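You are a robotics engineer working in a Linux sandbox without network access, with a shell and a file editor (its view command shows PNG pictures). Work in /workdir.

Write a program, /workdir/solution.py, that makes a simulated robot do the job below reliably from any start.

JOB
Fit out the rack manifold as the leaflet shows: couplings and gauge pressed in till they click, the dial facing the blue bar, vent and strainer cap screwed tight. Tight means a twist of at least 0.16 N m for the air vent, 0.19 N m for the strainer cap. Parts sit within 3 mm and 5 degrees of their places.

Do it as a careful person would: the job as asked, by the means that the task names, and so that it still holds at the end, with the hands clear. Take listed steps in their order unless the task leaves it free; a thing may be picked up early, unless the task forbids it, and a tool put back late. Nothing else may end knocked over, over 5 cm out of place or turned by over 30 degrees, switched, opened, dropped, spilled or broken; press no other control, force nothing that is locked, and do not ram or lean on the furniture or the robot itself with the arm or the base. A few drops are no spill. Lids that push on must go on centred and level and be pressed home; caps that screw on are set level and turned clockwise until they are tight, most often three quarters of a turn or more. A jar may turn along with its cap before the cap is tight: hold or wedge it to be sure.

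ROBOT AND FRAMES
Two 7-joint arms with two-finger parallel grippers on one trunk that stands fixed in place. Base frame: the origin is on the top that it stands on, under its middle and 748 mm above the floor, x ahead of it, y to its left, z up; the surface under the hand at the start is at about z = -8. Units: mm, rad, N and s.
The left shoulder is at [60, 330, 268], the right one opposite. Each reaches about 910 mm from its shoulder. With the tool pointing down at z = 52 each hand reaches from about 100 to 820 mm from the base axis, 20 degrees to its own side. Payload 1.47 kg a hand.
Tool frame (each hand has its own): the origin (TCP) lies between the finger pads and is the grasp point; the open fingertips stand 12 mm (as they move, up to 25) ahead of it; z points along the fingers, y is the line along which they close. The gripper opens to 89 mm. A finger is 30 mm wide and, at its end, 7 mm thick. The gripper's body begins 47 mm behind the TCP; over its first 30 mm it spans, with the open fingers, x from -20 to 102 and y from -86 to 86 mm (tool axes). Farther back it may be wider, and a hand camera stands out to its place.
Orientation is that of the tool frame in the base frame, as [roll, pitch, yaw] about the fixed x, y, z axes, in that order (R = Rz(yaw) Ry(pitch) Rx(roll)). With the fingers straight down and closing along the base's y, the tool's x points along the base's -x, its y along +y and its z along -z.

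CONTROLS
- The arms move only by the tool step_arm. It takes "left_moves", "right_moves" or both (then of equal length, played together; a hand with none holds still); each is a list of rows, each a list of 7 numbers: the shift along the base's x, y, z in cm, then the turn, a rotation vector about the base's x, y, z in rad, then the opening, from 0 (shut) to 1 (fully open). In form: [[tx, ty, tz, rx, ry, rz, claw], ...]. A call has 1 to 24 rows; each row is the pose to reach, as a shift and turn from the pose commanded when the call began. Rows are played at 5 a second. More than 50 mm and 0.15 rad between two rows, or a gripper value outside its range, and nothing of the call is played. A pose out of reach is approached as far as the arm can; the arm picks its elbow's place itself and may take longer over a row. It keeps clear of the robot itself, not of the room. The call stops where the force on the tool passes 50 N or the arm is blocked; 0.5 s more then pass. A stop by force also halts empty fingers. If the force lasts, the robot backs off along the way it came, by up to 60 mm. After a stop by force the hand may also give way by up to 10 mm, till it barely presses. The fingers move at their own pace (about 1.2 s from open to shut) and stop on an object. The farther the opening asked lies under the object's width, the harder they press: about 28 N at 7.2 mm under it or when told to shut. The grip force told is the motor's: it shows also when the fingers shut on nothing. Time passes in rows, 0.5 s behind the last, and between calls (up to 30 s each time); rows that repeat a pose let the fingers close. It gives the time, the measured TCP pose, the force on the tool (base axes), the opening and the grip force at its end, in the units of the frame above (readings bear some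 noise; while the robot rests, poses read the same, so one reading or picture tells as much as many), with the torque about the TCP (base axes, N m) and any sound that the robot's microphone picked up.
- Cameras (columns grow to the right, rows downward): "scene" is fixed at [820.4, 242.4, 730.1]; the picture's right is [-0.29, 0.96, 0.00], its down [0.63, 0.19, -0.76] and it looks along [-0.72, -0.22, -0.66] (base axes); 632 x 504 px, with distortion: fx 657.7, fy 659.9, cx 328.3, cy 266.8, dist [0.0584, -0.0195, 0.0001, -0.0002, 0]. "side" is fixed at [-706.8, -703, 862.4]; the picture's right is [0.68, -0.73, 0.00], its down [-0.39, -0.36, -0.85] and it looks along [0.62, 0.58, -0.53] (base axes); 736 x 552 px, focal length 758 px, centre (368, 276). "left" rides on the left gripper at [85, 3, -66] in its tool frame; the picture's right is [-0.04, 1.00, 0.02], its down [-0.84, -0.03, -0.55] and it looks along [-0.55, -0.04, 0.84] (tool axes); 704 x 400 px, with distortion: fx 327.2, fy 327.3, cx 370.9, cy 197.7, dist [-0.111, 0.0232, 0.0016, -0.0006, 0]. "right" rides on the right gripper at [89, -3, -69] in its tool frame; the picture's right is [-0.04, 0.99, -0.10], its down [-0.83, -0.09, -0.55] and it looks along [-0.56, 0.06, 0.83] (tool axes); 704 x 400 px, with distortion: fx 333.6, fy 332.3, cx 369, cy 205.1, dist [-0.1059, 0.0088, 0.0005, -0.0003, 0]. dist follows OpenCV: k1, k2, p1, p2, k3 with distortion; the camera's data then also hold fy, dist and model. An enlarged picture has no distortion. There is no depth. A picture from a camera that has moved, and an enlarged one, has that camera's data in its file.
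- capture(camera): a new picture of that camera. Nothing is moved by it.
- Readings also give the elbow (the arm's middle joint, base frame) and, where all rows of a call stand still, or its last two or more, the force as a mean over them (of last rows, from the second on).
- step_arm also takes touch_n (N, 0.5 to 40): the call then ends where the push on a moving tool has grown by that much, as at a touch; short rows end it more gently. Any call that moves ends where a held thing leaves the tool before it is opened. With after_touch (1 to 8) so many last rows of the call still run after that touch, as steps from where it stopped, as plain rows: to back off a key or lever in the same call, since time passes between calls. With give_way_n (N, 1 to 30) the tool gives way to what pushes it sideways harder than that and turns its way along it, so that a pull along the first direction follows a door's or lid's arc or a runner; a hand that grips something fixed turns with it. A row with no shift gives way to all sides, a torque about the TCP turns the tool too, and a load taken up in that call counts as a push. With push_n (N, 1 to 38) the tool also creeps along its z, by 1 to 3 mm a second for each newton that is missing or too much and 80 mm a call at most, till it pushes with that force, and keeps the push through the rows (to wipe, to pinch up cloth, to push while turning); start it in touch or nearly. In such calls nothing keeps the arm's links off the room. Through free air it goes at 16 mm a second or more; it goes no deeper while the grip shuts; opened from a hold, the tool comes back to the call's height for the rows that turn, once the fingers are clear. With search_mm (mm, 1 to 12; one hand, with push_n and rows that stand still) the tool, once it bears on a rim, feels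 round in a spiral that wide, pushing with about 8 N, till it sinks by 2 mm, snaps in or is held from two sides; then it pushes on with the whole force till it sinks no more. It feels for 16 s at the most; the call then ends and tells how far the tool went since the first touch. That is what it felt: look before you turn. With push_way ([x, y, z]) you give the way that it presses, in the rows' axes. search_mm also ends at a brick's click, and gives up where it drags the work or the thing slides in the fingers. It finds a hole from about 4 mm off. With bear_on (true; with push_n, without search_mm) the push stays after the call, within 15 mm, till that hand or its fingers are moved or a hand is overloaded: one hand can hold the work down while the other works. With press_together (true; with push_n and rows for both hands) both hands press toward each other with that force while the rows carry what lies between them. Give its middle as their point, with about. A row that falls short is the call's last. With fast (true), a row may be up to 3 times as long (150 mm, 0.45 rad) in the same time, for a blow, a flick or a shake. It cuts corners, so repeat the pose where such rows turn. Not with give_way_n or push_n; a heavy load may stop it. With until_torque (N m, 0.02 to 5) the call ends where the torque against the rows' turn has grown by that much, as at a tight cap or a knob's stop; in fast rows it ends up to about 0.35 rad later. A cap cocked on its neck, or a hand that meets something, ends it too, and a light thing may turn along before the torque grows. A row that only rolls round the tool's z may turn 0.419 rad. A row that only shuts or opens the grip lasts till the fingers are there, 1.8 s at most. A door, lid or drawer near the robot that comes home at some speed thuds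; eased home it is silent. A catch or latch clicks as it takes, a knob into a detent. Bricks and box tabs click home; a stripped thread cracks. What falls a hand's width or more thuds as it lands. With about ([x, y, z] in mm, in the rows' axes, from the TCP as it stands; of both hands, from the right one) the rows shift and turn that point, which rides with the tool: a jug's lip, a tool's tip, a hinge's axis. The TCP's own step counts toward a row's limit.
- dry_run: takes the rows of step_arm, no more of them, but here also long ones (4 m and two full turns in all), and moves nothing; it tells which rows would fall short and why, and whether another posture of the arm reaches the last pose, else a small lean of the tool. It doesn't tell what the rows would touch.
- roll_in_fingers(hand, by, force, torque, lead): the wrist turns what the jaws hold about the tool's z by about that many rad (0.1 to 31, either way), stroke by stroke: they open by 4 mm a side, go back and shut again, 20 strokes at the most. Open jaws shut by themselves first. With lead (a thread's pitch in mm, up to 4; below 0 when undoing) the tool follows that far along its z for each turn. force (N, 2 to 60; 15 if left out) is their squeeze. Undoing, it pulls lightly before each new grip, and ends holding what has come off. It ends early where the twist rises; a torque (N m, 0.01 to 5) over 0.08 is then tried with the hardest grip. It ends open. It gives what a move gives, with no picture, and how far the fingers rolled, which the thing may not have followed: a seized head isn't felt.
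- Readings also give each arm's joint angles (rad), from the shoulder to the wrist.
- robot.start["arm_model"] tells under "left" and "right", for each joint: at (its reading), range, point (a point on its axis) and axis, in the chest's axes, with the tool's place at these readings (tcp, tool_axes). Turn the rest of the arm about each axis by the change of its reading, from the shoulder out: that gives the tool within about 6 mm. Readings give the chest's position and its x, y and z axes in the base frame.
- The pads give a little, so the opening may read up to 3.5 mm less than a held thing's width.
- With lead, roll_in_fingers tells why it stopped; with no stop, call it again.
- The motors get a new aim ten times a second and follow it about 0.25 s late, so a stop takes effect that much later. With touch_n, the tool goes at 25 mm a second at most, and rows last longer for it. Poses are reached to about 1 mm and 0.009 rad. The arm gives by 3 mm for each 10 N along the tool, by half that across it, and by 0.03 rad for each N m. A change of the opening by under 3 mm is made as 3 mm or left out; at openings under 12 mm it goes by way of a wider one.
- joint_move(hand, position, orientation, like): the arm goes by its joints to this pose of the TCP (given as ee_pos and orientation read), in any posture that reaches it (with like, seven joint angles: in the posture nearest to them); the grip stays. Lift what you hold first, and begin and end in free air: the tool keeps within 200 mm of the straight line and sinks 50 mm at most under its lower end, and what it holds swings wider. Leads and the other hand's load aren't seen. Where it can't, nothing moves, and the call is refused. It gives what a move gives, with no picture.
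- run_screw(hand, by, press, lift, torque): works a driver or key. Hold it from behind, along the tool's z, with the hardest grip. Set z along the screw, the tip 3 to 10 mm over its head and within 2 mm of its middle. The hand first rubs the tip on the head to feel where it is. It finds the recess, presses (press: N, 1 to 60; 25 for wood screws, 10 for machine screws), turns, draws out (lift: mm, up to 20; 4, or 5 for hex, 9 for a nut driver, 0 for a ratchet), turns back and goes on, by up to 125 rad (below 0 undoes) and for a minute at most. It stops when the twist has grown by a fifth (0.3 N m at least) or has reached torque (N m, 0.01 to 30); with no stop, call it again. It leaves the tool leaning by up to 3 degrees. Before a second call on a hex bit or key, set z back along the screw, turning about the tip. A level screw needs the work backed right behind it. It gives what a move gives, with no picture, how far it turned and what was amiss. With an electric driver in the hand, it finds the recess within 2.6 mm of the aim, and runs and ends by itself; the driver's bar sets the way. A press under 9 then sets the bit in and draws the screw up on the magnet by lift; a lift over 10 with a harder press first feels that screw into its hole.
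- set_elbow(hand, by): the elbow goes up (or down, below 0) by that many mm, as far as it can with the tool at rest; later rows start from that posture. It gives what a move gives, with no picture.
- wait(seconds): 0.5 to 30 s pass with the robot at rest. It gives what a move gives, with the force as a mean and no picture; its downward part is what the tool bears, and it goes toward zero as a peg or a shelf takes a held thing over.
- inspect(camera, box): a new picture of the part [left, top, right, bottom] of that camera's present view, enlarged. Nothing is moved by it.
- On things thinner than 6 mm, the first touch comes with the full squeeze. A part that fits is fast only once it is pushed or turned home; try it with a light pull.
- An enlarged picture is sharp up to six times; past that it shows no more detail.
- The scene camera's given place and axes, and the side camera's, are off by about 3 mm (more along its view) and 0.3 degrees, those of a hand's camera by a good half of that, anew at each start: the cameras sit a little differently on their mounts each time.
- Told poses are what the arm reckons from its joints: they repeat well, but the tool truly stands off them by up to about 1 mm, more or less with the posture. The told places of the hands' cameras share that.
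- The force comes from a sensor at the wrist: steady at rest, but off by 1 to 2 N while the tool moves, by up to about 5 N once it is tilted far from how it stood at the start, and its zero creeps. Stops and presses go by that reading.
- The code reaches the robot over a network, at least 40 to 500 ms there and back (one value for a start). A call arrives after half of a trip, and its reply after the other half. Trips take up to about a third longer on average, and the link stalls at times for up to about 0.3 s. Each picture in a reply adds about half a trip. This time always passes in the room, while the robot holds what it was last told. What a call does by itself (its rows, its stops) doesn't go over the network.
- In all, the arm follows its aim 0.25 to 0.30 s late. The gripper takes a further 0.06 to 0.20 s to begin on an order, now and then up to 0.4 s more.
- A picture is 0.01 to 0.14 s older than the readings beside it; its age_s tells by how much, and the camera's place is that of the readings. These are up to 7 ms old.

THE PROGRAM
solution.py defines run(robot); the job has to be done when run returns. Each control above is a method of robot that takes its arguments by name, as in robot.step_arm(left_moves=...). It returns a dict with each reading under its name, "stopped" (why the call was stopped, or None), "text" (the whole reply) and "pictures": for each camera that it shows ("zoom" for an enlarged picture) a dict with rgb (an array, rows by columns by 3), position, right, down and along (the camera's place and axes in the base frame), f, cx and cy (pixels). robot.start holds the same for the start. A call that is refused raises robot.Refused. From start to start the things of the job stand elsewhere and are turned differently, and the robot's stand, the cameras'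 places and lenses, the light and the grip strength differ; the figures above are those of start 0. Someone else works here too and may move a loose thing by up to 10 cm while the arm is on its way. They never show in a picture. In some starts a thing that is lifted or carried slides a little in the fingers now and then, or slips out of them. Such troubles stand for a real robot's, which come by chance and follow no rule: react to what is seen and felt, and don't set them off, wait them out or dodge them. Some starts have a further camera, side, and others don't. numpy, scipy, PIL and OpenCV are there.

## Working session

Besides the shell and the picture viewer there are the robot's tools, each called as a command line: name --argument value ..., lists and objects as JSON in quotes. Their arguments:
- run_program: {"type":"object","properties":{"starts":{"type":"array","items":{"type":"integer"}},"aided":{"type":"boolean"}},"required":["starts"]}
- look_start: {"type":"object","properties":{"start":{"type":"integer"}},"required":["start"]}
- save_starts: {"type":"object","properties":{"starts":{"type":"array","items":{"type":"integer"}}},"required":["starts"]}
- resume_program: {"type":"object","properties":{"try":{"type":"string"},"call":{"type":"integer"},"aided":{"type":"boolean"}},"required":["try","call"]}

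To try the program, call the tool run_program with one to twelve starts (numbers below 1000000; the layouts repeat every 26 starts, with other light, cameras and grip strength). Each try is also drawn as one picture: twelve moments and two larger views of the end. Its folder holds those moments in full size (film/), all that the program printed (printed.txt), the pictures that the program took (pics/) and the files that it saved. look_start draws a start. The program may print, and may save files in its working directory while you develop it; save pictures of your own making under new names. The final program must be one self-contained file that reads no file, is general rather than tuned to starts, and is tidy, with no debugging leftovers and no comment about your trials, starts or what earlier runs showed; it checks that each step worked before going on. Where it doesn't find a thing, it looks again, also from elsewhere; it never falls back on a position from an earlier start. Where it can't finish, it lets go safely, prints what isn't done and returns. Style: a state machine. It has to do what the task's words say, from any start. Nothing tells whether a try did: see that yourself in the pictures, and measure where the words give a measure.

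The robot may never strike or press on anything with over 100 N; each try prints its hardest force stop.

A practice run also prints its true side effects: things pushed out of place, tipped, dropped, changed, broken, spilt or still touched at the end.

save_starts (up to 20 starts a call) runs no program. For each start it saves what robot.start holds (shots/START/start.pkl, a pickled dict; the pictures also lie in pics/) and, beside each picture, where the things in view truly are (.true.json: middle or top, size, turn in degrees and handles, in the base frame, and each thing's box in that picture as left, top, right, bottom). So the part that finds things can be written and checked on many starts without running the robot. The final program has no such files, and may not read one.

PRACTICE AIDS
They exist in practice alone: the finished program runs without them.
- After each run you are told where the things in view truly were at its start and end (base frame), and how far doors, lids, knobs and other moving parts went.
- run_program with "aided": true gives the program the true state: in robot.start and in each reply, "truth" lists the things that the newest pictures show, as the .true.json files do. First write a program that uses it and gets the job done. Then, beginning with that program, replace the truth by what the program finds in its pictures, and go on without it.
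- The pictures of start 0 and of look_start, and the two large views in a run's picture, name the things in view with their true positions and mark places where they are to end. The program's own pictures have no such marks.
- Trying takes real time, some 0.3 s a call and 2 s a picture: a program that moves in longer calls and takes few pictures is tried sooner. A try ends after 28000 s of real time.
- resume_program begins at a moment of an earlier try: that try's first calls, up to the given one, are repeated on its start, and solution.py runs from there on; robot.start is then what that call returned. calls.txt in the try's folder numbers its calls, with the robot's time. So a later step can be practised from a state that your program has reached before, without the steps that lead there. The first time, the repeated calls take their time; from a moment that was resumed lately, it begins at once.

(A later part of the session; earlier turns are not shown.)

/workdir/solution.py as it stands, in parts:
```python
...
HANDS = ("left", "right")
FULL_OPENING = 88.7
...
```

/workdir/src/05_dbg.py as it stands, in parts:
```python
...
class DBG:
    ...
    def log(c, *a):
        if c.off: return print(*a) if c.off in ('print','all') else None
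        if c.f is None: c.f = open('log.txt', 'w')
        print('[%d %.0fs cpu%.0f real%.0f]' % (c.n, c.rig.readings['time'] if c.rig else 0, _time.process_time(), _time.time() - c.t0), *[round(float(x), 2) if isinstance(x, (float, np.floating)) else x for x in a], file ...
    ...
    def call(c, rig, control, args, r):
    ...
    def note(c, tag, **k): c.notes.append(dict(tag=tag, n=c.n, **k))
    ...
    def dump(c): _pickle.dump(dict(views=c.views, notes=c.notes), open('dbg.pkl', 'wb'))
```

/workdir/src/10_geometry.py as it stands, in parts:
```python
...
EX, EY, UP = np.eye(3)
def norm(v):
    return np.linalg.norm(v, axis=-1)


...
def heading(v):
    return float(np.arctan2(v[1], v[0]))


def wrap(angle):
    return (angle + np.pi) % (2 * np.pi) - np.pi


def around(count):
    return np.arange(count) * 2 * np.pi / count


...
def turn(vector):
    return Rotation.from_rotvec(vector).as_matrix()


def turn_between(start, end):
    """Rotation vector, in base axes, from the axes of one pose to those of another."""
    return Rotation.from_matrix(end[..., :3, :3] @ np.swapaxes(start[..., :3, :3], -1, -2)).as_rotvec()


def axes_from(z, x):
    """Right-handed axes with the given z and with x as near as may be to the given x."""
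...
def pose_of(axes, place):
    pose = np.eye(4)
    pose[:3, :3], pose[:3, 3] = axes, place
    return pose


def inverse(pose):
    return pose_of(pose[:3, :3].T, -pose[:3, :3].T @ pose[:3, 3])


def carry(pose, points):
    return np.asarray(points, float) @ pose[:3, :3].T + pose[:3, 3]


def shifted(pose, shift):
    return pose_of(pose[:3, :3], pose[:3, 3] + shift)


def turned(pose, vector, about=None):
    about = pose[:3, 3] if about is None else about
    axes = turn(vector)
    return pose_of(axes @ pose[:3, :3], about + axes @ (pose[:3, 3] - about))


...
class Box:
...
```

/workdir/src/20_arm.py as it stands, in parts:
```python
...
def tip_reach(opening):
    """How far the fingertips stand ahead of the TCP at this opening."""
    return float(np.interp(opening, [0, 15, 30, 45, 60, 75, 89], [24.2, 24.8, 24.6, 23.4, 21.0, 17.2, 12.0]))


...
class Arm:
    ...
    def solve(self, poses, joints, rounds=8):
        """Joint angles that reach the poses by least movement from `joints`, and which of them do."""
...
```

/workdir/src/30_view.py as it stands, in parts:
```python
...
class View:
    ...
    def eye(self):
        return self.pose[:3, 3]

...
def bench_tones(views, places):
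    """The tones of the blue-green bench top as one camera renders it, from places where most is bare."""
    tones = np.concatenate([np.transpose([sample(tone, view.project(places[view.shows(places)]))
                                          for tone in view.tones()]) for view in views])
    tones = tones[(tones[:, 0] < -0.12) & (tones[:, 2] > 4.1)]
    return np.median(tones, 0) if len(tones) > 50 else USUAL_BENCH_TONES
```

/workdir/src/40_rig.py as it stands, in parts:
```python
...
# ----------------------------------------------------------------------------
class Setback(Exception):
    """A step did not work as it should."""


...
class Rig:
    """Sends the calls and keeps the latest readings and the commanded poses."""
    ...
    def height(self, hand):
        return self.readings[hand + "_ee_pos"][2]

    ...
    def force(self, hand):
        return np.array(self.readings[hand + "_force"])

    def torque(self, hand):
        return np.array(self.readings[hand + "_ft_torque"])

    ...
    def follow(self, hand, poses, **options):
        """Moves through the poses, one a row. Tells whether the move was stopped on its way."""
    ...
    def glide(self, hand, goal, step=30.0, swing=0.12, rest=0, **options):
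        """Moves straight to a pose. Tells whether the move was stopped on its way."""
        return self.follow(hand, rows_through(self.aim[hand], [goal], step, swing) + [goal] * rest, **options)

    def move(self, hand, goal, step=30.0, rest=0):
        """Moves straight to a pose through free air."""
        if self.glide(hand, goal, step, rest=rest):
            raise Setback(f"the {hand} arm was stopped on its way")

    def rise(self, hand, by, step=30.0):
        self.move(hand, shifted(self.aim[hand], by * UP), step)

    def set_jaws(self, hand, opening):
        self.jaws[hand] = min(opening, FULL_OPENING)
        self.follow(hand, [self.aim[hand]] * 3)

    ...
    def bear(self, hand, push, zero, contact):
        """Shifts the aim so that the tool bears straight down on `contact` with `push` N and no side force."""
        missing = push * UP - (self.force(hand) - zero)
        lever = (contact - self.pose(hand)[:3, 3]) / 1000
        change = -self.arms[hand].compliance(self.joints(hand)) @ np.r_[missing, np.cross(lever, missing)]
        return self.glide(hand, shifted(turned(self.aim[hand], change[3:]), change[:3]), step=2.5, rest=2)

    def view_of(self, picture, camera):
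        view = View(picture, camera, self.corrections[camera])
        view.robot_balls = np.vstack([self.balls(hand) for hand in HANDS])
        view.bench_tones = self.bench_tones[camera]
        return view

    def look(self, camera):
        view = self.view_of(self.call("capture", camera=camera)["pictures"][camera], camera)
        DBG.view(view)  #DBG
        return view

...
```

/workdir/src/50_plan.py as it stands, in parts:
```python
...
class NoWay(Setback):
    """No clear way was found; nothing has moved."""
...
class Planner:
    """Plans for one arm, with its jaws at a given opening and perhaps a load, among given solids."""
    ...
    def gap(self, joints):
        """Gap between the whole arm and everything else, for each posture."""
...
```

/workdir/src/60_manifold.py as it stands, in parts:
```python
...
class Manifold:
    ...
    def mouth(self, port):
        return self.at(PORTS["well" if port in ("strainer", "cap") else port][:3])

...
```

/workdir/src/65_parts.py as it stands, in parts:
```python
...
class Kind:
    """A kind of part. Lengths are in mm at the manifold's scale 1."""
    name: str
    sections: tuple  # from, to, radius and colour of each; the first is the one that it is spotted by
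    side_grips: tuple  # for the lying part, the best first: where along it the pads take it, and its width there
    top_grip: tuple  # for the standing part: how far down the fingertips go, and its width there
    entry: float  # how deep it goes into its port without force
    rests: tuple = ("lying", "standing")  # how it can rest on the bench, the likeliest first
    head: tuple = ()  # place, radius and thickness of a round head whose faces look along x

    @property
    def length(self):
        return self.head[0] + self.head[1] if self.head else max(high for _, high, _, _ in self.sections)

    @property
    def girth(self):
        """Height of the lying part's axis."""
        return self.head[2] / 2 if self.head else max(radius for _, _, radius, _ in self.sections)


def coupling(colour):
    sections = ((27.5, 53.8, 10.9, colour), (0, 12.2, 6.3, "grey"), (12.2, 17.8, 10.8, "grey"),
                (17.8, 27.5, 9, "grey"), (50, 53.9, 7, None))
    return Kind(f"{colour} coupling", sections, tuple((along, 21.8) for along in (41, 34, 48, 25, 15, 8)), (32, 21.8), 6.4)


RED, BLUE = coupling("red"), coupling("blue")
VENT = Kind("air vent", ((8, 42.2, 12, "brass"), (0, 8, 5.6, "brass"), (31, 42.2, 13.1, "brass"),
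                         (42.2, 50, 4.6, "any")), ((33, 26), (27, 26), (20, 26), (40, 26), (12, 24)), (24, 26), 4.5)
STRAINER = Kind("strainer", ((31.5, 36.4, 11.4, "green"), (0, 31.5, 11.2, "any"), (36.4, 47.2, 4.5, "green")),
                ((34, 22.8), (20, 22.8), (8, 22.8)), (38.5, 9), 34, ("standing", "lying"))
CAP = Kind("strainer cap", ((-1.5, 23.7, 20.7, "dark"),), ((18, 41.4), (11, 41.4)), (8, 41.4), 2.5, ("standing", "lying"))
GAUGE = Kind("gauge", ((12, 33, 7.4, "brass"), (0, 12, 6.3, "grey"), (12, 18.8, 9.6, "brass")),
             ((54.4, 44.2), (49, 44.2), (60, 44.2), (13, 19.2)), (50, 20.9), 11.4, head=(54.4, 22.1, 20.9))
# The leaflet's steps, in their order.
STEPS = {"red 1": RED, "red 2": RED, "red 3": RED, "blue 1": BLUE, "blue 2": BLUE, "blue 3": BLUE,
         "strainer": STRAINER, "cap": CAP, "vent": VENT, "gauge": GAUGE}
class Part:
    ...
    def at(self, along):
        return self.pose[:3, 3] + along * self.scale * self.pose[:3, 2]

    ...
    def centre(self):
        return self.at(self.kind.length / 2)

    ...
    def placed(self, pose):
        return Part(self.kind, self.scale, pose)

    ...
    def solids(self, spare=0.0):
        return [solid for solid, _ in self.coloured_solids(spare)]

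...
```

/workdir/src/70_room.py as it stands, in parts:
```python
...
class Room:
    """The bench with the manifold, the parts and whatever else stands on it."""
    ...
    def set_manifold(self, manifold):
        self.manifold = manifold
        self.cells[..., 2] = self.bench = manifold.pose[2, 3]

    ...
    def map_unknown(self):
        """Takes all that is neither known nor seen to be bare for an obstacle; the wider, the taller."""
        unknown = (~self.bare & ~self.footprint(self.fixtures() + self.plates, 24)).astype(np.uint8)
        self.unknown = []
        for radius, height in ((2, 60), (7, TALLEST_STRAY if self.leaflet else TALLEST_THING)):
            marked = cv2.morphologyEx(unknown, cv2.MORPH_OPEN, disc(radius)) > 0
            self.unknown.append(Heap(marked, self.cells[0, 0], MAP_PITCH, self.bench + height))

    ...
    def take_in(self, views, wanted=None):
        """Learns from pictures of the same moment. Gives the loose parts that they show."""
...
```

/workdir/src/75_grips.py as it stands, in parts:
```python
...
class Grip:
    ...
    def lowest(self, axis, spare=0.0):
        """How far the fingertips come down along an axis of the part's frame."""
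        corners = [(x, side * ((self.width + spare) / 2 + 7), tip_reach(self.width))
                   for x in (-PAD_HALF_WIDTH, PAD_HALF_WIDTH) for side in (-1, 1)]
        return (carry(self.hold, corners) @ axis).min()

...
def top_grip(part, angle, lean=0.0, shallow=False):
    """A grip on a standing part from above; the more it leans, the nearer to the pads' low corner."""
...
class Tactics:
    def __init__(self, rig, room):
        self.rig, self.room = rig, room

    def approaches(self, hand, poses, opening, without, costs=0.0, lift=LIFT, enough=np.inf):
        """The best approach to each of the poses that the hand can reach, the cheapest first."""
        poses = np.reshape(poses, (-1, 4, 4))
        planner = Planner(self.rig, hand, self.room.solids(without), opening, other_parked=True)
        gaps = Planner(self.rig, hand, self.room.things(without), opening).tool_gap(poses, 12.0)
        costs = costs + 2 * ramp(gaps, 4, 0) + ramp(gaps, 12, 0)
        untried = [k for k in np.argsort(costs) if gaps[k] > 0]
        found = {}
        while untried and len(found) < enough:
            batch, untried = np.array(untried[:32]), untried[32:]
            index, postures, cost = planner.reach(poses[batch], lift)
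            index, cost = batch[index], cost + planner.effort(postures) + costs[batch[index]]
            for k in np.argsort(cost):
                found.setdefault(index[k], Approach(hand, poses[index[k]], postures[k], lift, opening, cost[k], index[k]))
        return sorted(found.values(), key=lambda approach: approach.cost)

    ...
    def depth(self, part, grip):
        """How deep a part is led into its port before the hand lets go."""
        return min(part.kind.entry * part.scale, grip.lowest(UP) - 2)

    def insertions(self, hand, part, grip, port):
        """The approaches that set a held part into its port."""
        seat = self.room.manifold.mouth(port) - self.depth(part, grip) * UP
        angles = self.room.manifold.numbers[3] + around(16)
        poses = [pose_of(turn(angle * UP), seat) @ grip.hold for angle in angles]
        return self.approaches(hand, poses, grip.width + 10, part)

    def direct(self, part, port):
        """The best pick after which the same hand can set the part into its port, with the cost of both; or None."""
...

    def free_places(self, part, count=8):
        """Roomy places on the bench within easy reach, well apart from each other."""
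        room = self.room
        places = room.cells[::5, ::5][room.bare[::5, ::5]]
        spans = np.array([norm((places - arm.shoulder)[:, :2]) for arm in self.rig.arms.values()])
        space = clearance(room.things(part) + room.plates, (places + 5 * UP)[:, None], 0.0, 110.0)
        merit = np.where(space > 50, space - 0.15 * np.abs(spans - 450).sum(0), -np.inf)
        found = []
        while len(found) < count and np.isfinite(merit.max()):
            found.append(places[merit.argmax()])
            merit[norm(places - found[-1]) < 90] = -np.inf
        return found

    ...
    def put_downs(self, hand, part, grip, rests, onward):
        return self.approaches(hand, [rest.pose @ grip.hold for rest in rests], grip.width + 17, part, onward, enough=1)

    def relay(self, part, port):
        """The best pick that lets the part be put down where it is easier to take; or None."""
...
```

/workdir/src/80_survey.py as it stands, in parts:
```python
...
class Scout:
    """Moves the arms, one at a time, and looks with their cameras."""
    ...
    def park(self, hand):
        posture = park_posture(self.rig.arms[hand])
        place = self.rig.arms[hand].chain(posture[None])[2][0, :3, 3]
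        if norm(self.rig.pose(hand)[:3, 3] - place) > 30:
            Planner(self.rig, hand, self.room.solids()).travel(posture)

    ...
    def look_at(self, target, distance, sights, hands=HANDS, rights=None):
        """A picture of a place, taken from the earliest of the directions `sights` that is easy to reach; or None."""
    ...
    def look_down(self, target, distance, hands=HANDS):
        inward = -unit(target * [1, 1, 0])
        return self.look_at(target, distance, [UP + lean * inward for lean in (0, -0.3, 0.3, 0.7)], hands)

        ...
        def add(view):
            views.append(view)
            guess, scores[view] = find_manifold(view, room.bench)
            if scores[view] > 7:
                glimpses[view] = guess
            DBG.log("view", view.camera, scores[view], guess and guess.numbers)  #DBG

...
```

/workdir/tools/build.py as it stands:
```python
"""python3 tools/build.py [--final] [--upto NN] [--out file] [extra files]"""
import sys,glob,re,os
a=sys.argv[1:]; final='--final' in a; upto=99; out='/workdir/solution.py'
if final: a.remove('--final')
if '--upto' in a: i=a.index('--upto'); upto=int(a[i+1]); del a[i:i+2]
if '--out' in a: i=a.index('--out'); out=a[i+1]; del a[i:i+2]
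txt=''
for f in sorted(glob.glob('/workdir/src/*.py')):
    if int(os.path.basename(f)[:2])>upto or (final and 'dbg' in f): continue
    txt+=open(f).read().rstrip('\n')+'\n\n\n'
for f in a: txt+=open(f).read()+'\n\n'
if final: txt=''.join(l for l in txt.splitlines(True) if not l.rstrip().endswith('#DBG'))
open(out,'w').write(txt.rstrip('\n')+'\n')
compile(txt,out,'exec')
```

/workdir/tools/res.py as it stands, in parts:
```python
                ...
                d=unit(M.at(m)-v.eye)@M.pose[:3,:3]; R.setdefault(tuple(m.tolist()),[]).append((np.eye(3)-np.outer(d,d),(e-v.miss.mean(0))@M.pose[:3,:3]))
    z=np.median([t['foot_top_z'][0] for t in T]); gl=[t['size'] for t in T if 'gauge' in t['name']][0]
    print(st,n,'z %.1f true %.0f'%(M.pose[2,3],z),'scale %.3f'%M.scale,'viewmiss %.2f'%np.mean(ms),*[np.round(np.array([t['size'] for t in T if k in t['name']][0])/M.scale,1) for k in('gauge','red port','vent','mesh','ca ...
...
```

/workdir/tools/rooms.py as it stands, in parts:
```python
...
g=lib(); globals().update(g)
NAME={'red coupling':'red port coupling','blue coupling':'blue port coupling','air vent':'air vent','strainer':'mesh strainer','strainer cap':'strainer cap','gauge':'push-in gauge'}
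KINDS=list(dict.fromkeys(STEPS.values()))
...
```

```bash
cd /workdir && python3 - <<'EOF'
p='src/40_rig.py'; s=open(p).read()
s=s.replace('''class Setback(Exception):''','''TOUCH = 3.0  # N


class Setback(Exception):''',1)
s=s.replace('''    def set_jaws(self, hand, opening):
        self.jaws[hand] = min(opening, FULL_OPENING)
''','''    def lower(self, hand, goal, height, step):
        """Feels its way to `height` above a pose, making up for what the arm misses its aim by. True at a touch."""
        pose = self.pose(hand)
        aim = shifted(turned(self.aim[hand], turn_between(pose, goal)), (goal - pose)[:3, 3] + height * UP)
        return self.glide(hand, aim, step, rest=1, touch_n=TOUCH)

    def set_jaws(self, hand, opening):
        self.jaws[hand] = float(np.clip(opening, 0, FULL_OPENING))
''')
s=s.replace('''    def view_of(self''','''    def search(self, hand, reach, push):
        """Feels round for a hole under what the hand holds. Gives what the robot tells of it."""
        row = [0.0] * 6 + [self.jaws[hand] / FULL_OPENING]
        reply = self.call("step_arm", **{hand + "_moves": [row] * 4}, search_mm=reach, push_n=push, push_way=[0, 0, -1])
        self.aim[hand] = self.pose(hand)
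        return reply["stopped"] or ""

    def view_of(self''',1)
open(p,'w').write(s)

p='src/75_grips.py'; s=open(p).read()
s=s.replace('''        self.rig, self.room = rig, room

    def approaches''','''        self.rig, self.room = rig, room
        self.failed = []

    def approaches''')
s=s.replace('''        untried = [k for k in np.argsort(costs) if gaps[k] > 0]
''','''        for failed in self.failed:
            alike = (norm((poses - failed.pose)[:, :3, 3]) < 12) & (norm(turn_between(poses, failed.pose)) < 0.3)
            costs = costs + 2.0 * alike * (failed.hand == hand)
        untried = [k for k in np.argsort(costs) if gaps[k] > 0]
''')
s=s.replace('''    def free_places(''','''    def from_above(self, part, opening, angles, leans=(0,)):
        """The approaches of either hand that come down on a part that stands in its port."""
        grips = [top_grip(part, angle, lean) for angle in angles for lean in leans]
        poses = [part.pose @ grip.hold for grip in grips]
        if not opening:
            poses = [pose_of(pose[:3, :3], part.at(part.kind.length) - tip_reach(0) * pose[:3, 2]) for pose in poses]
        found = [approach for hand in HANDS
                 for approach in self.approaches(hand, poses, opening, part, [grip.cost for grip in grips], lift=50.0)]
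        return sorted(found, key=lambda approach: approach.cost)

    def free_roll(self, approach, part):
        """How far the hand can turn about the vertical from the pose of an approach: clockwise, and the other way."""
        planner = Planner(self.rig, approach.hand, self.room.solids(part), approach.opening, other_parked=True)
        joints = planner.arm.solve(approach.pose[None], approach.posture[None])[0]
        angles = np.arange(0, 6.2, 0.05)
        ranges = []
        for way in (1, -1):
            postures = joints + way * planner.arm.sense * angles[:, None] * np.eye(7)[6]
            clear = (planner.gap(postures) > 0) & (np.abs(postures[:, 6]) < planner.arm.high[6] - 0.25)
            ranges.append(angles[max(np.argmin(clear) - 1, 0)])
        return ranges

    def free_places(''')
open(p,'w').write(s)

p='src/65_parts.py'; s=open(p).read()
s=s.replace('''    rests: tuple = ("lying", "standing")''','''    travel: float  # how much deeper it is then pressed or screwed
    twist: float = 0.0  # N m; what it has to be screwed in with
    rests: tuple = ("lying", "standing")''')
s=s.replace("(32, 21.8), 6.4)","(32, 21.8), 6.4, 6.0)").replace("(24, 26), 4.5)","(24, 26), 4.5, 4.0, 0.16)").replace('34, ("standing", "lying"))','34, 0, 0, ("standing", "lying"))').replace('2.5, ("standing", "lying"))','2.5, 3.0, 0.19, ("standing", "lying"))').replace("11.4, head","11.4, 1.0, head")
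open(p,'w').write(s)
EOF
cat > src/85_hands.py <<'EOF'
# ----------------------------------------------------------------------------
# Taking, setting and fastening
# ----------------------------------------------------------------------------
SQUEEZE = 12.0  # how far under a part's width the jaws are told to shut
HARDEST_PRESS = 42.0
THREAD_PITCH = 1.2


@dataclass
class Load:
    hand: str
    part: Part
    grip: Grip
    opening: float  # as it read when the part was taken


class Handler:
    """The movements near the parts. Each starts above its place, and `withdraw` leads back there."""

    def __init__(self, rig, room, scout):
        self.rig, self.room, self.scout = rig, room, scout
        self.load = None
        self.approach = None

    def go(self, approach):
        rig, hand = self.rig, approach.hand
        self.approach = approach
        if self.load:
            balls = self.load.part.placed(inverse(self.load.grip.hold)).balls() + [0, 0, 0, 6]
            self.scout.go(hand, approach.posture, approach.above, balls)
            return
        planner = Planner(rig, hand, self.room.solids(), approach.opening)
        if abs(rig.jaws[hand] - approach.opening) > 0.5 and planner.gap(rig.joints(hand)[None])[0] > 3:
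            rig.set_jaws(hand, approach.opening)
        self.scout.go(hand, approach.posture, approach.above)
        if abs(rig.opening(hand) - approach.opening) > 2:
            rig.set_jaws(hand, approach.opening)

    def withdraw(self):
        """Lifts the hand straight up to where its approach began."""
        hand, above = self.approach.hand, self.approach.above
        offset = (above - self.rig.aim[hand])[:3, 3]
        if norm(offset[:2]) < 25 and offset[2] > 2:
            self.rig.rise(hand, offset[2], step=15)
        self.approach = None

    def come_near(self, hand, goal, height):
        """Comes down through what should be free air to `height` above a pose."""
        for stage, step in ((height + 12, 5), (height, 3)):
            for _ in range(3):
                before = self.rig.height(hand)
                if not self.rig.lower(hand, goal, stage, step):
                    break
                if before - self.rig.height(hand) < 2.5:
                    raise Setback(f"the {hand} hand met something on its way down")
                step = 1.5

    def feel_for(self, hand, goal, beyond):
        """Goes gently down to `beyond` under a pose. Gives the height above it of the first touch; or None."""
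        zero = self.rig.force(hand)
        if not self.rig.lower(hand, goal, -beyond, 1.0):
            return None
        return self.rig.height(hand) - goal[2, 3] + 0.1 * (self.rig.force(hand) - zero)[2]

    def shut_on(self, hand, width, slack):
        self.rig.set_jaws(hand, width - SQUEEZE)
        if not width - slack < self.rig.opening(hand) < width + 3:
            raise Setback(f"the {hand} jaws read {self.rig.opening(hand):.0f} mm instead of {width:.0f} mm")

    def holds(self):
        return abs(self.rig.opening(self.load.hand) - self.load.opening) < min(5, self.load.opening / 2)

    def held_part(self):
        """The held part, placed where the hand has it now."""
        self.load.part.pose = self.rig.pose(self.load.hand) @ inverse(self.load.grip.hold)
        return self.load.part

    def forget_load(self):
        self.load, self.room.carried = None, []

    def take(self, part, approach):
        rig, hand, grip = self.rig, approach.hand, approach.grip
        goal = part.pose @ grip.hold
        rig.move(hand, shifted(goal, approach.lift * UP))
        if part.rest == "lying":
            spare = part.centre[2] - self.room.bench + Grip(grip.hold, rig.opening(hand), 0).lowest(EX)
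            self.come_near(hand, goal, 4 - spare)
            error = self.feel_for(hand, shifted(goal, -spare * UP), 4.0)
            DBG.log("BENCH error", error)  #DBG
            goal = shifted(goal, (error or 0) * UP)
            rig.lower(hand, goal, 0, 2)
        else:
            self.come_near(hand, goal, 0)
        self.shut_on(hand, grip.width, 5)
        DBG.log("TAKE miss", carry(inverse(goal), rig.pose(hand)[:3, 3]), "width", rig.opening(hand), grip.width)  #DBG
        self.load = Load(hand, part, grip, rig.opening(hand))
        self.room.loose.remove(part)
        self.room.carried = [part]
        DBG.held(self, "taken")  #DBG

    def let_go(self):
        hand, part, opening = self.load.hand, self.held_part(), self.load.opening
        self.forget_load()
        self.rig.set_jaws(hand, opening + 3)
        self.rig.set_jaws(hand, self.approach.opening)
        return part

    def put_down(self, approach):
        self.come_near(approach.hand, approach.pose, 22)
        if not self.rig.lower(approach.hand, approach.pose, 4, 2):
            self.feel_for(approach.hand, approach.pose, 4.0)
        return self.let_go()

    def set_in(self, approach, depth):
        """Leads the held part `depth` mm into the port under it, and lets go."""
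        rig, hand, goal = self.rig, approach.hand, approach.pose
        self.come_near(hand, goal, depth + 4)
        DBG.held(self, "over")  #DBG
        zero = rig.force(hand)
        short = self.feel_for(hand, goal, 1.5)
        DBG.log("SET", self.load.part.kind.name, "depth", depth, "short", short, (rig.pose(hand) - goal)[:3, 3])  #DBG
        if short is not None and short > 0.4 * depth:
            rig.search(hand, 4, 8)
            short = rig.height(hand) - goal[2, 3]
            DBG.log("SEARCHED short", short, (rig.pose(hand) - goal)[:3, 3])  #DBG
            if short > max(0.4 * depth, 2):
                raise Setback(f"the {self.load.part.kind.name} does not go into its port")
        if short is not None:
            rig.bear(hand, 1.0, zero, self.held_part().at(0))
        return self.let_go()

    def press(self, part, approach):
        """Presses a part down with the shut fingers. Gives whether it clicked, and how far its top is above home."""
        rig, hand = self.rig, approach.hand
        travel = part.kind.travel * part.scale
        self.come_near(hand, approach.pose, part.kind.entry + 4)
        zero, heard = rig.force(hand), len(rig.sounds)
        high = self.feel_for(hand, approach.pose, travel + 3)
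        DBG.log("PRESS", part.kind.name, "high", high)  #DBG
        if high is None or high > 0.7 * part.kind.entry:
            raise Misplaced(f"the {part.kind.name} does not stand in its port")
        top = part.at(part.kind.length)
        for push in (*np.arange(8, HARDEST_PRESS, 5), *[HARDEST_PRESS] * 3):
            rig.bear(hand, push, zero, top)
            if len(rig.sounds) > heard:
                break
        rig.bear(hand, 15, zero, top)
        rig.bear(hand, TOUCH, zero, top)
        DBG.log("PRESSED", push, rig.height(hand) - approach.pose[2, 3] + travel)  #DBG
        return len(rig.sounds) > heard, rig.height(hand) - approach.pose[2, 3] + travel

    def grasp_in_port(self, part, approach):
        """Shuts the jaws on a part in its port, centred on it. Gives the force that reads as none."""
        rig, hand = self.rig, approach.hand
        self.come_near(hand, approach.pose, 0)
        zero = rig.force(hand)
        try:
            self.shut_on(hand, part.kind.top_grip[1] * part.scale, 5)
        except Setback:
            raise Misplaced(f"the {part.kind.name} does not stand in its port") from None
        rig.bear(hand, 2.0, zero, part.centre)
        return zero

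    def roll(self, hand, angle, pace=0.3, sink=0.0, **options):
        """Turns the hand about its own axis, clockwise as seen from behind. Gives how far it got, and if it was stopped."""
        rig = self.rig
        start, before = rig.aim[hand], rig.pose(hand)
        shares = np.linspace(0, 1, int(abs(angle) / pace) + 2)[1:]
        poses = [start @ pose_of(turn(share * angle * UP), share * sink * UP) for share in shares]
        stopped = rig.follow(hand, poses + poses[-1:], **options)
        return angle / 2 + wrap(heading((inverse(before) @ rig.pose(hand))[:3, 0]) - angle / 2), stopped

    def screw(self, part, approach, ahead, back):
        """Screws a part in by strokes that keep within the given angles, till it takes its twist.

        Gives how far it was turned.
        """
        rig, hand, kind = self.rig, approach.hand, part.kind
        width = kind.top_grip[1] * part.scale
        zero = self.grasp_in_port(part, approach)
        angle = total = 0.0
        while total < 4 * np.pi * kind.travel / THREAD_PITCH:
            if ahead - angle < 0.5:
                rig.set_jaws(hand, approach.opening)
                angle += self.roll(hand, -back - angle, 0.4)[0]
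                rig.set_jaws(hand, width - SQUEEZE)
            slack = rig.torque(hand)[2]
            stroke = ahead - angle
            gone, stopped = self.roll(hand, stroke, 0.2, stroke * THREAD_PITCH / (2 * np.pi), until_torque=0.6 * kind.twist)
            angle, total = angle + gone, total + gone
            DBG.log("STROKE", gone, total, rig.force(hand) - zero, rig.torque(hand)[2] - slack)  #DBG
            if stopped:
                for _ in range(6):
                    self.roll(hand, 0.03, 0.01)
                    DBG.log("TIGHTEN", rig.torque(hand)[2] - slack)  #DBG
                    if rig.torque(hand)[2] - slack > 1.5 * kind.twist:
                        break
                rig.set_jaws(hand, approach.opening)
                return total
        raise Misplaced(f"the {kind.name} turns without getting tight")


class Misplaced(Setback):
    """A part is not seated in its port as it was taken to be."""
EOF
cat > src/90_job.py <<'EOF'
# ----------------------------------------------------------------------------
# The job
# ----------------------------------------------------------------------------
MOST_SETBACKS = 3  # for each step


class Job:
    """A state machine: each state is a method that returns the next state."""

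    def __init__(self, robot):
        self.rig = Rig(robot)
        self.room = Room(self.rig)
        self.scout = Scout(self.rig, self.room)
        self.tactics = Tactics(self.rig, self.room)
        self.handler = Handler(self.rig, self.room, self.scout)
        self.done = set()
        self.setbacks = {port: [] for port in (None, *STEPS)}
        self.port = self.part = self.pick_approach = self.after_pick = None

    def run(self):
        state = self.survey
        while state:
            DBG.log("STATE", state.__name__, self.port)  #DBG
            try:
                state = state()
            except Setback as setback:
                DBG.log("SETBACK", setback)  #DBG
                self.setbacks[self.port].append(setback)
                state = self.recover if state != self.finish else None

    def survey(self):
        for hand in HANDS:
            self.rig.jaws[hand] = 0
            self.rig.rise(hand, max(0, 380 - self.rig.height(hand)))
        self.scout.survey()
        DBG.note("room", numbers=self.room.manifold.numbers, corr=self.rig.corrections, tones=self.rig.bench_tones)  #DBG
        return self.choose

    def choose(self):
        """Settles the next step, and the part and the grip for it."""
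        DBG.checkpoint(self)  #DBG
        room, tactics = self.room, self.tactics
        ports = [port for port in STEPS if port not in self.done and len(self.setbacks[port]) < MOST_SETBACKS]
        if not ports:
            return self.finish
        self.port = ports[0]
        if self.port in room.in_ports:
            return self.fasten
        parts = [part for part in room.loose if part.kind is STEPS[self.port]]
        if not parts:
            return self.find
        plans = [(pick.cost, pick, part, self.insert) for part in parts if (pick := tactics.direct(part, self.port))]
        if min((plan[0] for plan in plans), default=np.inf) > 6:
            plans += [(pick.cost, pick, part, self.put_down) for part in parts if (pick := tactics.relay(part, self.port))]
        if not plans:
            raise Setback(f"no hand can get at the {parts[0].kind.name}")
        _, self.pick_approach, self.part, self.after_pick = min(plans, key=lambda plan: plan[0])
        DBG.log("PLAN", self.part.centre, self.part.rest, self.pick_approach.hand, self.after_pick.__name__, "cost", self.pick_approach.cost, "z", self.pick_approach.grip.hold[:3, 2], "x", self.pick_approach.grip.hold[:3, 0], "open", self.pick_approach.opening)  #DBG
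        return self.pick

    def find(self):
        kind, room = STEPS[self.port], self.room
        places = [(self.part.centre, 330)] if self.part and self.part.kind is kind else []
        places += [(room.manifold.at([u, v, 0]), 420) for v in (-120, 120) for u in (-300, 0, 300)]
        for place, distance in places:
            view = self.scout.look_down(np.r_[place[:2], room.bench], distance)
            if view and any(part.kind is kind for part in room.take_in([view], kind)):
                return self.choose
        raise Setback(f"no {kind.name} was found")

    def pick(self):
        part, approach = self.part, self.pick_approach
        self.handler.go(approach)
        shown = self.room.take_in([self.rig.look(approach.hand)], part.kind)
        DBG.true_miss(part)  #DBG
        pose = part.pose @ approach.grip.hold
        moved = norm((pose - approach.pose)[:3, 3]) > 8 or norm(turn_between(pose, approach.pose)) > 0.25
        if part not in shown or moved:
            raise Setback(f"the {part.kind.name} is not where it was")
        self.handler.take(part, approach)
        self.handler.withdraw()
        return self.after_pick

    def put_down(self):
        load = self.handler.load
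        rests, onward = self.tactics.rests(load.part, self.port)
        approach = self.go(self.tactics.put_downs(load.hand, load.part, load.grip, rests, onward))
        DBG.held(self.handler, "above rest")  #DBG
        part = self.handler.put_down(approach)
        part.pose = rests[approach.index].pose
        self.room.loose.append(part)
        self.handler.withdraw()
        self.room.take_in([self.rig.look(approach.hand)], part.kind)
        DBG.true_miss(part)  #DBG
        return self.choose

    def insert(self):
        load, room = self.handler.load, self.room
        approach = self.go(self.tactics.insertions(load.hand, load.part, load.grip, self.port))
        DBG.held(self.handler, "above")  #DBG
        if not self.handler.holds():
            raise Setback(f"the {load.part.kind.name} slipped out of the fingers")
        part = self.handler.set_in(approach, self.tactics.depth(load.part, load.grip))
        seat = room.manifold.mouth(self.port) - part.kind.entry * part.scale * UP
        part.pose = pose_of(axes_from(UP, part.pose[:3, 0]), seat)
        room.in_ports[self.port] = part
        self.handler.withdraw()
        self.rig.look(approach.hand); DBG.true_miss(part)  #DBG
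        return self.fasten

    def fasten(self):
        kind = STEPS[self.port]
        if kind is STRAINER:
            return self.step_done
        return self.screw if kind.twist else self.turn_dial if kind.head else self.press

    def press(self):
        part = self.room.in_ports[self.port]
        angles = around(2) + np.pi / 2 if part.kind.head else around(12)
        clicked, high = self.handler.press(part, self.go(self.tactics.from_above(part, 0, angles)))
        self.handler.withdraw()
        if not clicked:
            raise Setback(f"the {part.kind.name} did not click")
        return self.step_done

    def screw(self):
        part = self.room.in_ports[self.port]
        approaches = self.tactics.from_above(part, part.kind.top_grip[1] * part.scale + 10, around(12))[:10]
        approach = self.go(sorted(approaches, key=lambda way: way.cost + 6 / (0.1 + sum(np.minimum(self.tactics.free_roll(way, part), 1.9)))))
        ahead, back = np.minimum(self.tactics.free_roll(approach, part), 1.9)
        total = self.handler.screw(part, approach, ahead, back)
        DBG.log("SCREWED", total)  #DBG
        self.handler.withdraw()
        return self.step_done

    def turn_dial(self):
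        part = self.room.in_ports[self.port]
        for side in (1, -1):  #DBG
            self.scout.look_at(part.at(54), 190, [side * part.pose[:3, 0] + k * UP for k in (0.8, 1.1, 1.5)]); DBG.note("dial", pose=part.pose, side=side); DBG.true_miss(part)  #DBG
        wanted = -self.room.manifold.pose[:3, 1]
        angle = wrap(2 * (heading(part.pose[:3, 0]) - heading(wanted))) / 2
        approaches = self.tactics.from_above(part, part.kind.top_grip[1] * part.scale + 18, around(2) + np.pi / 2)
        approach = self.go([way for way in approaches if self.tactics.free_roll(way, part)[int(angle < 0)] > abs(angle)])
        self.handler.grasp_in_port(part, approach)
        self.handler.roll(approach.hand, angle, 0.15)
        part.pose = turned(part.pose, -angle * UP)
        self.rig.set_jaws(approach.hand, approach.opening)
        self.handler.withdraw()
        self.rig.look(approach.hand); DBG.true_miss(part)  #DBG
        return self.press

    def step_done(self):
        part = self.room.in_ports[self.port]
        part.pose = shifted(part.pose, -part.kind.travel * part.scale * UP)
        self.rig.look(min(HANDS, key=lambda hand: norm(self.rig.pose(hand)[:3, 3] - part.centre))); DBG.true_miss(part)  #DBG
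        self.done.add(self.port)
        return self.choose

    def recover(self):
        handler = self.handler
        if handler.load and not handler.holds():
            handler.held_part()
            handler.forget_load()
        if handler.approach:
            self.tactics.failed.append(handler.approach)
            if not handler.load:
                self.rig.set_jaws(handler.approach.hand, handler.approach.opening)
            handler.withdraw()
        if not self.port or len(self.setbacks[self.port]) > MOST_SETBACKS + 2:
            return self.finish
        return self.put_down if handler.load else self.choose

    def finish(self):
        for port in STEPS:
            if port not in self.done:
                print(f"Not done: {port}")
        for hand in HANDS:
            self.scout.park(hand)
        return None

    def go(self, approaches):
        """Brings a hand to the first of the approaches to which there is a clear way."""
        for approach in approaches[:5]:
            try:
                self.handler.go(approach)
            except NoWay:
                continue
            return approach
        raise NoWay("no hand can get there")


def run(robot):
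    if 1: return DBG.main(Job(robot))  #DBG
    Job(robot).run()
EOF
cat >> src/05_dbg.py <<'EOF'
    NAME = {'red coupling': 'red port coupling', 'blue coupling': 'blue port coupling', 'air vent': 'air vent', 'strainer': 'mesh strainer', 'strainer cap': 'strainer cap', 'gauge': 'push-in gauge'}
    @classmethod
    def true_miss(c, part, tag='TRUE', axes=None):
        ts = [t for t in (c.truth or []) if t['name'] == c.NAME[part.kind.name]]
        if not ts: return c.log(tag, part.kind.name, 'not in truth')
        t = min(ts, key=lambda t: np.linalg.norm(t['centre'] - part.centre)); d = t['centre'] - part.centre
        c.log(tag, part.kind.name, 'true-model', d.round(1), '' if axes is None else (d @ axes).round(1), 'tilt', t['tilt'], 'yaw', t['yaw'], 'model yaw %.0f' % np.degrees(np.arctan2(part.pose[1, 0], part.pose[0, 0])), 'foot/top', (np.array(t['foot_top_z']) - [part.at(0)[2], part.at(part.kind.length)[2]]).round(1))
    @classmethod
    def held(c, H, tag):
        H.rig.look(H.load.hand); p = H.held_part(); T = H.rig.pose(H.load.hand)
        c.note('held', what=tag, pose=p.pose.copy(), tool=T, kind=p.kind.name, ports={k: q.pose.copy() for k, q in H.room.in_ports.items()})
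        c.true_miss(p, 'HELD ' + tag, T[:3, :3])
    @classmethod
    def checkpoint(c, job):
        K = list(dict.fromkeys(STEPS.values())); r = job.room
        c.note('check', time=job.rig.readings['time'], numbers=r.manifold.numbers, bare=np.packbits(r.bare), leaflet=[b.__dict__ for b in r.leaflet], loose=[(K.index(p.kind), p.pose) for p in r.loose], ports={k: p.pose for k, p in r.in_ports.items()}, done=set(job.done), corr=dict(job.rig.corrections), tones=dict(job.rig.bench_tones), aim=dict(job.rig.aim), jaws=dict(job.rig.jaws))
    resume = None; skip = ()
    @classmethod
    def main(c, job):
        if c.resume:
            d = c.resume; K = list(dict.fromkeys(STEPS.values())); r = job.room; r.set_manifold(Manifold(*d['numbers'])); r.bare = np.unpackbits(d['bare'])[:r.bare.size].reshape(r.bare.shape) > 0
            for b in d['leaflet']: B = Box.__new__(Box); B.__dict__.update(b); r.leaflet.append(B)
            r.loose = [Part(K[k], r.manifold.scale, p) for k, p in d['loose']]; r.in_ports = {k: Part(STEPS[k], r.manifold.scale, p) for k, p in d['ports'].items()}; r.map_unknown()
            job.done = d['done']; job.rig.corrections.update(d['corr']); job.rig.bench_tones.update(d['tones']); job.rig.aim = d['aim']; job.rig.jaws = d['jaws']; job.survey = job.choose
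        job.done |= set(c.skip)
        try: job.run()
        finally: c.dump()
EOF
cat > tools/lg.sh <<'EOF'
# lg.sh RUN [width] : log without the calls
d=$(ls -d /workdir/runs/${1:-}* | tail -1); grep -v '\]   \. ' $d/log.txt | grep -v '\] view \|\] manifold\|\] leaflet' | sed 's/ cpu[0-9]* real[0-9]*//' | cut -c1-${2:-200}
EOF
python3 tools/build.py && echo ok
```

```text
ok
```

run_program --starts '[2]' --aided true

```text
start 2: the program ran to its end; ended at 1067 s after 502 calls; force stops 2, the hardest at 52 N; side effects: none; picture: runs/029_start2/film.png
truly, at the start (base frame, mm): mesh strainer middle [214.0, -336.0, 23.0], turned -82.0 degrees; blue port coupling middle [180.0, -13.0, 10.0], turned 120.0 degrees; blue port coupling middle [379.0, -28.0, 10.0], turned 130.0 degrees; blue port coupling middle [425.0, -174.0, 10.0], turned -139.0 degrees; red port coupling middle [182.0, -232.0, 10.0], turned -58.0 degrees; red port coupling middle [435.0, -100.0, 10.0], turned -122.0 degrees; red port coupling middle [449.0, -332.0, 10.0], turned -53.0 degrees; strainer cap middle [262.0, -576.0, 11.0], turned 56.0 degrees; air vent middle [312.0, -681.0, 12.0], turned 170.0 degrees; push-in gauge middle [429.0, -657.0, 9.0], turned 78.0 degrees; manifold leaflet middle [594.0, -234.0, 134.0], turned -85.0 degrees
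truly, at the end (base frame, mm): mesh strainer middle [302.0, -316.0, 71.0], turned -77.0 degrees; blue port coupling middle [298.0, -247.0, 76.0], turned 152.0 degrees; blue port coupling middle [294.0, -196.0, 76.0], turned -175.0 degrees; blue port coupling middle [290.0, -145.0, 77.0], turned 176.0 degrees; red port coupling middle [359.0, -243.0, 76.0], turned -40.0 degrees; red port coupling middle [355.0, -192.0, 76.0], turned 170.0 degrees; red port coupling middle [352.0, -141.0, 76.0], turned 94.0 degrees; strainer cap middle [303.0, -316.0, 93.0], turned -146.0 degrees; air vent middle [308.0, -386.0, 78.0], turned 144.0 degrees; push-in gauge middle [367.0, -349.0, 88.0], turned -86.0 degrees
solution.py:1735: UserWarning: Gimbal lock detected. Setting third angle to zero since it is not possible to uniquely determine all angles.
  Planner(self.rig, hand, self.room.solids(without), load=load).travel(posture, pose)
Not done: cap
```

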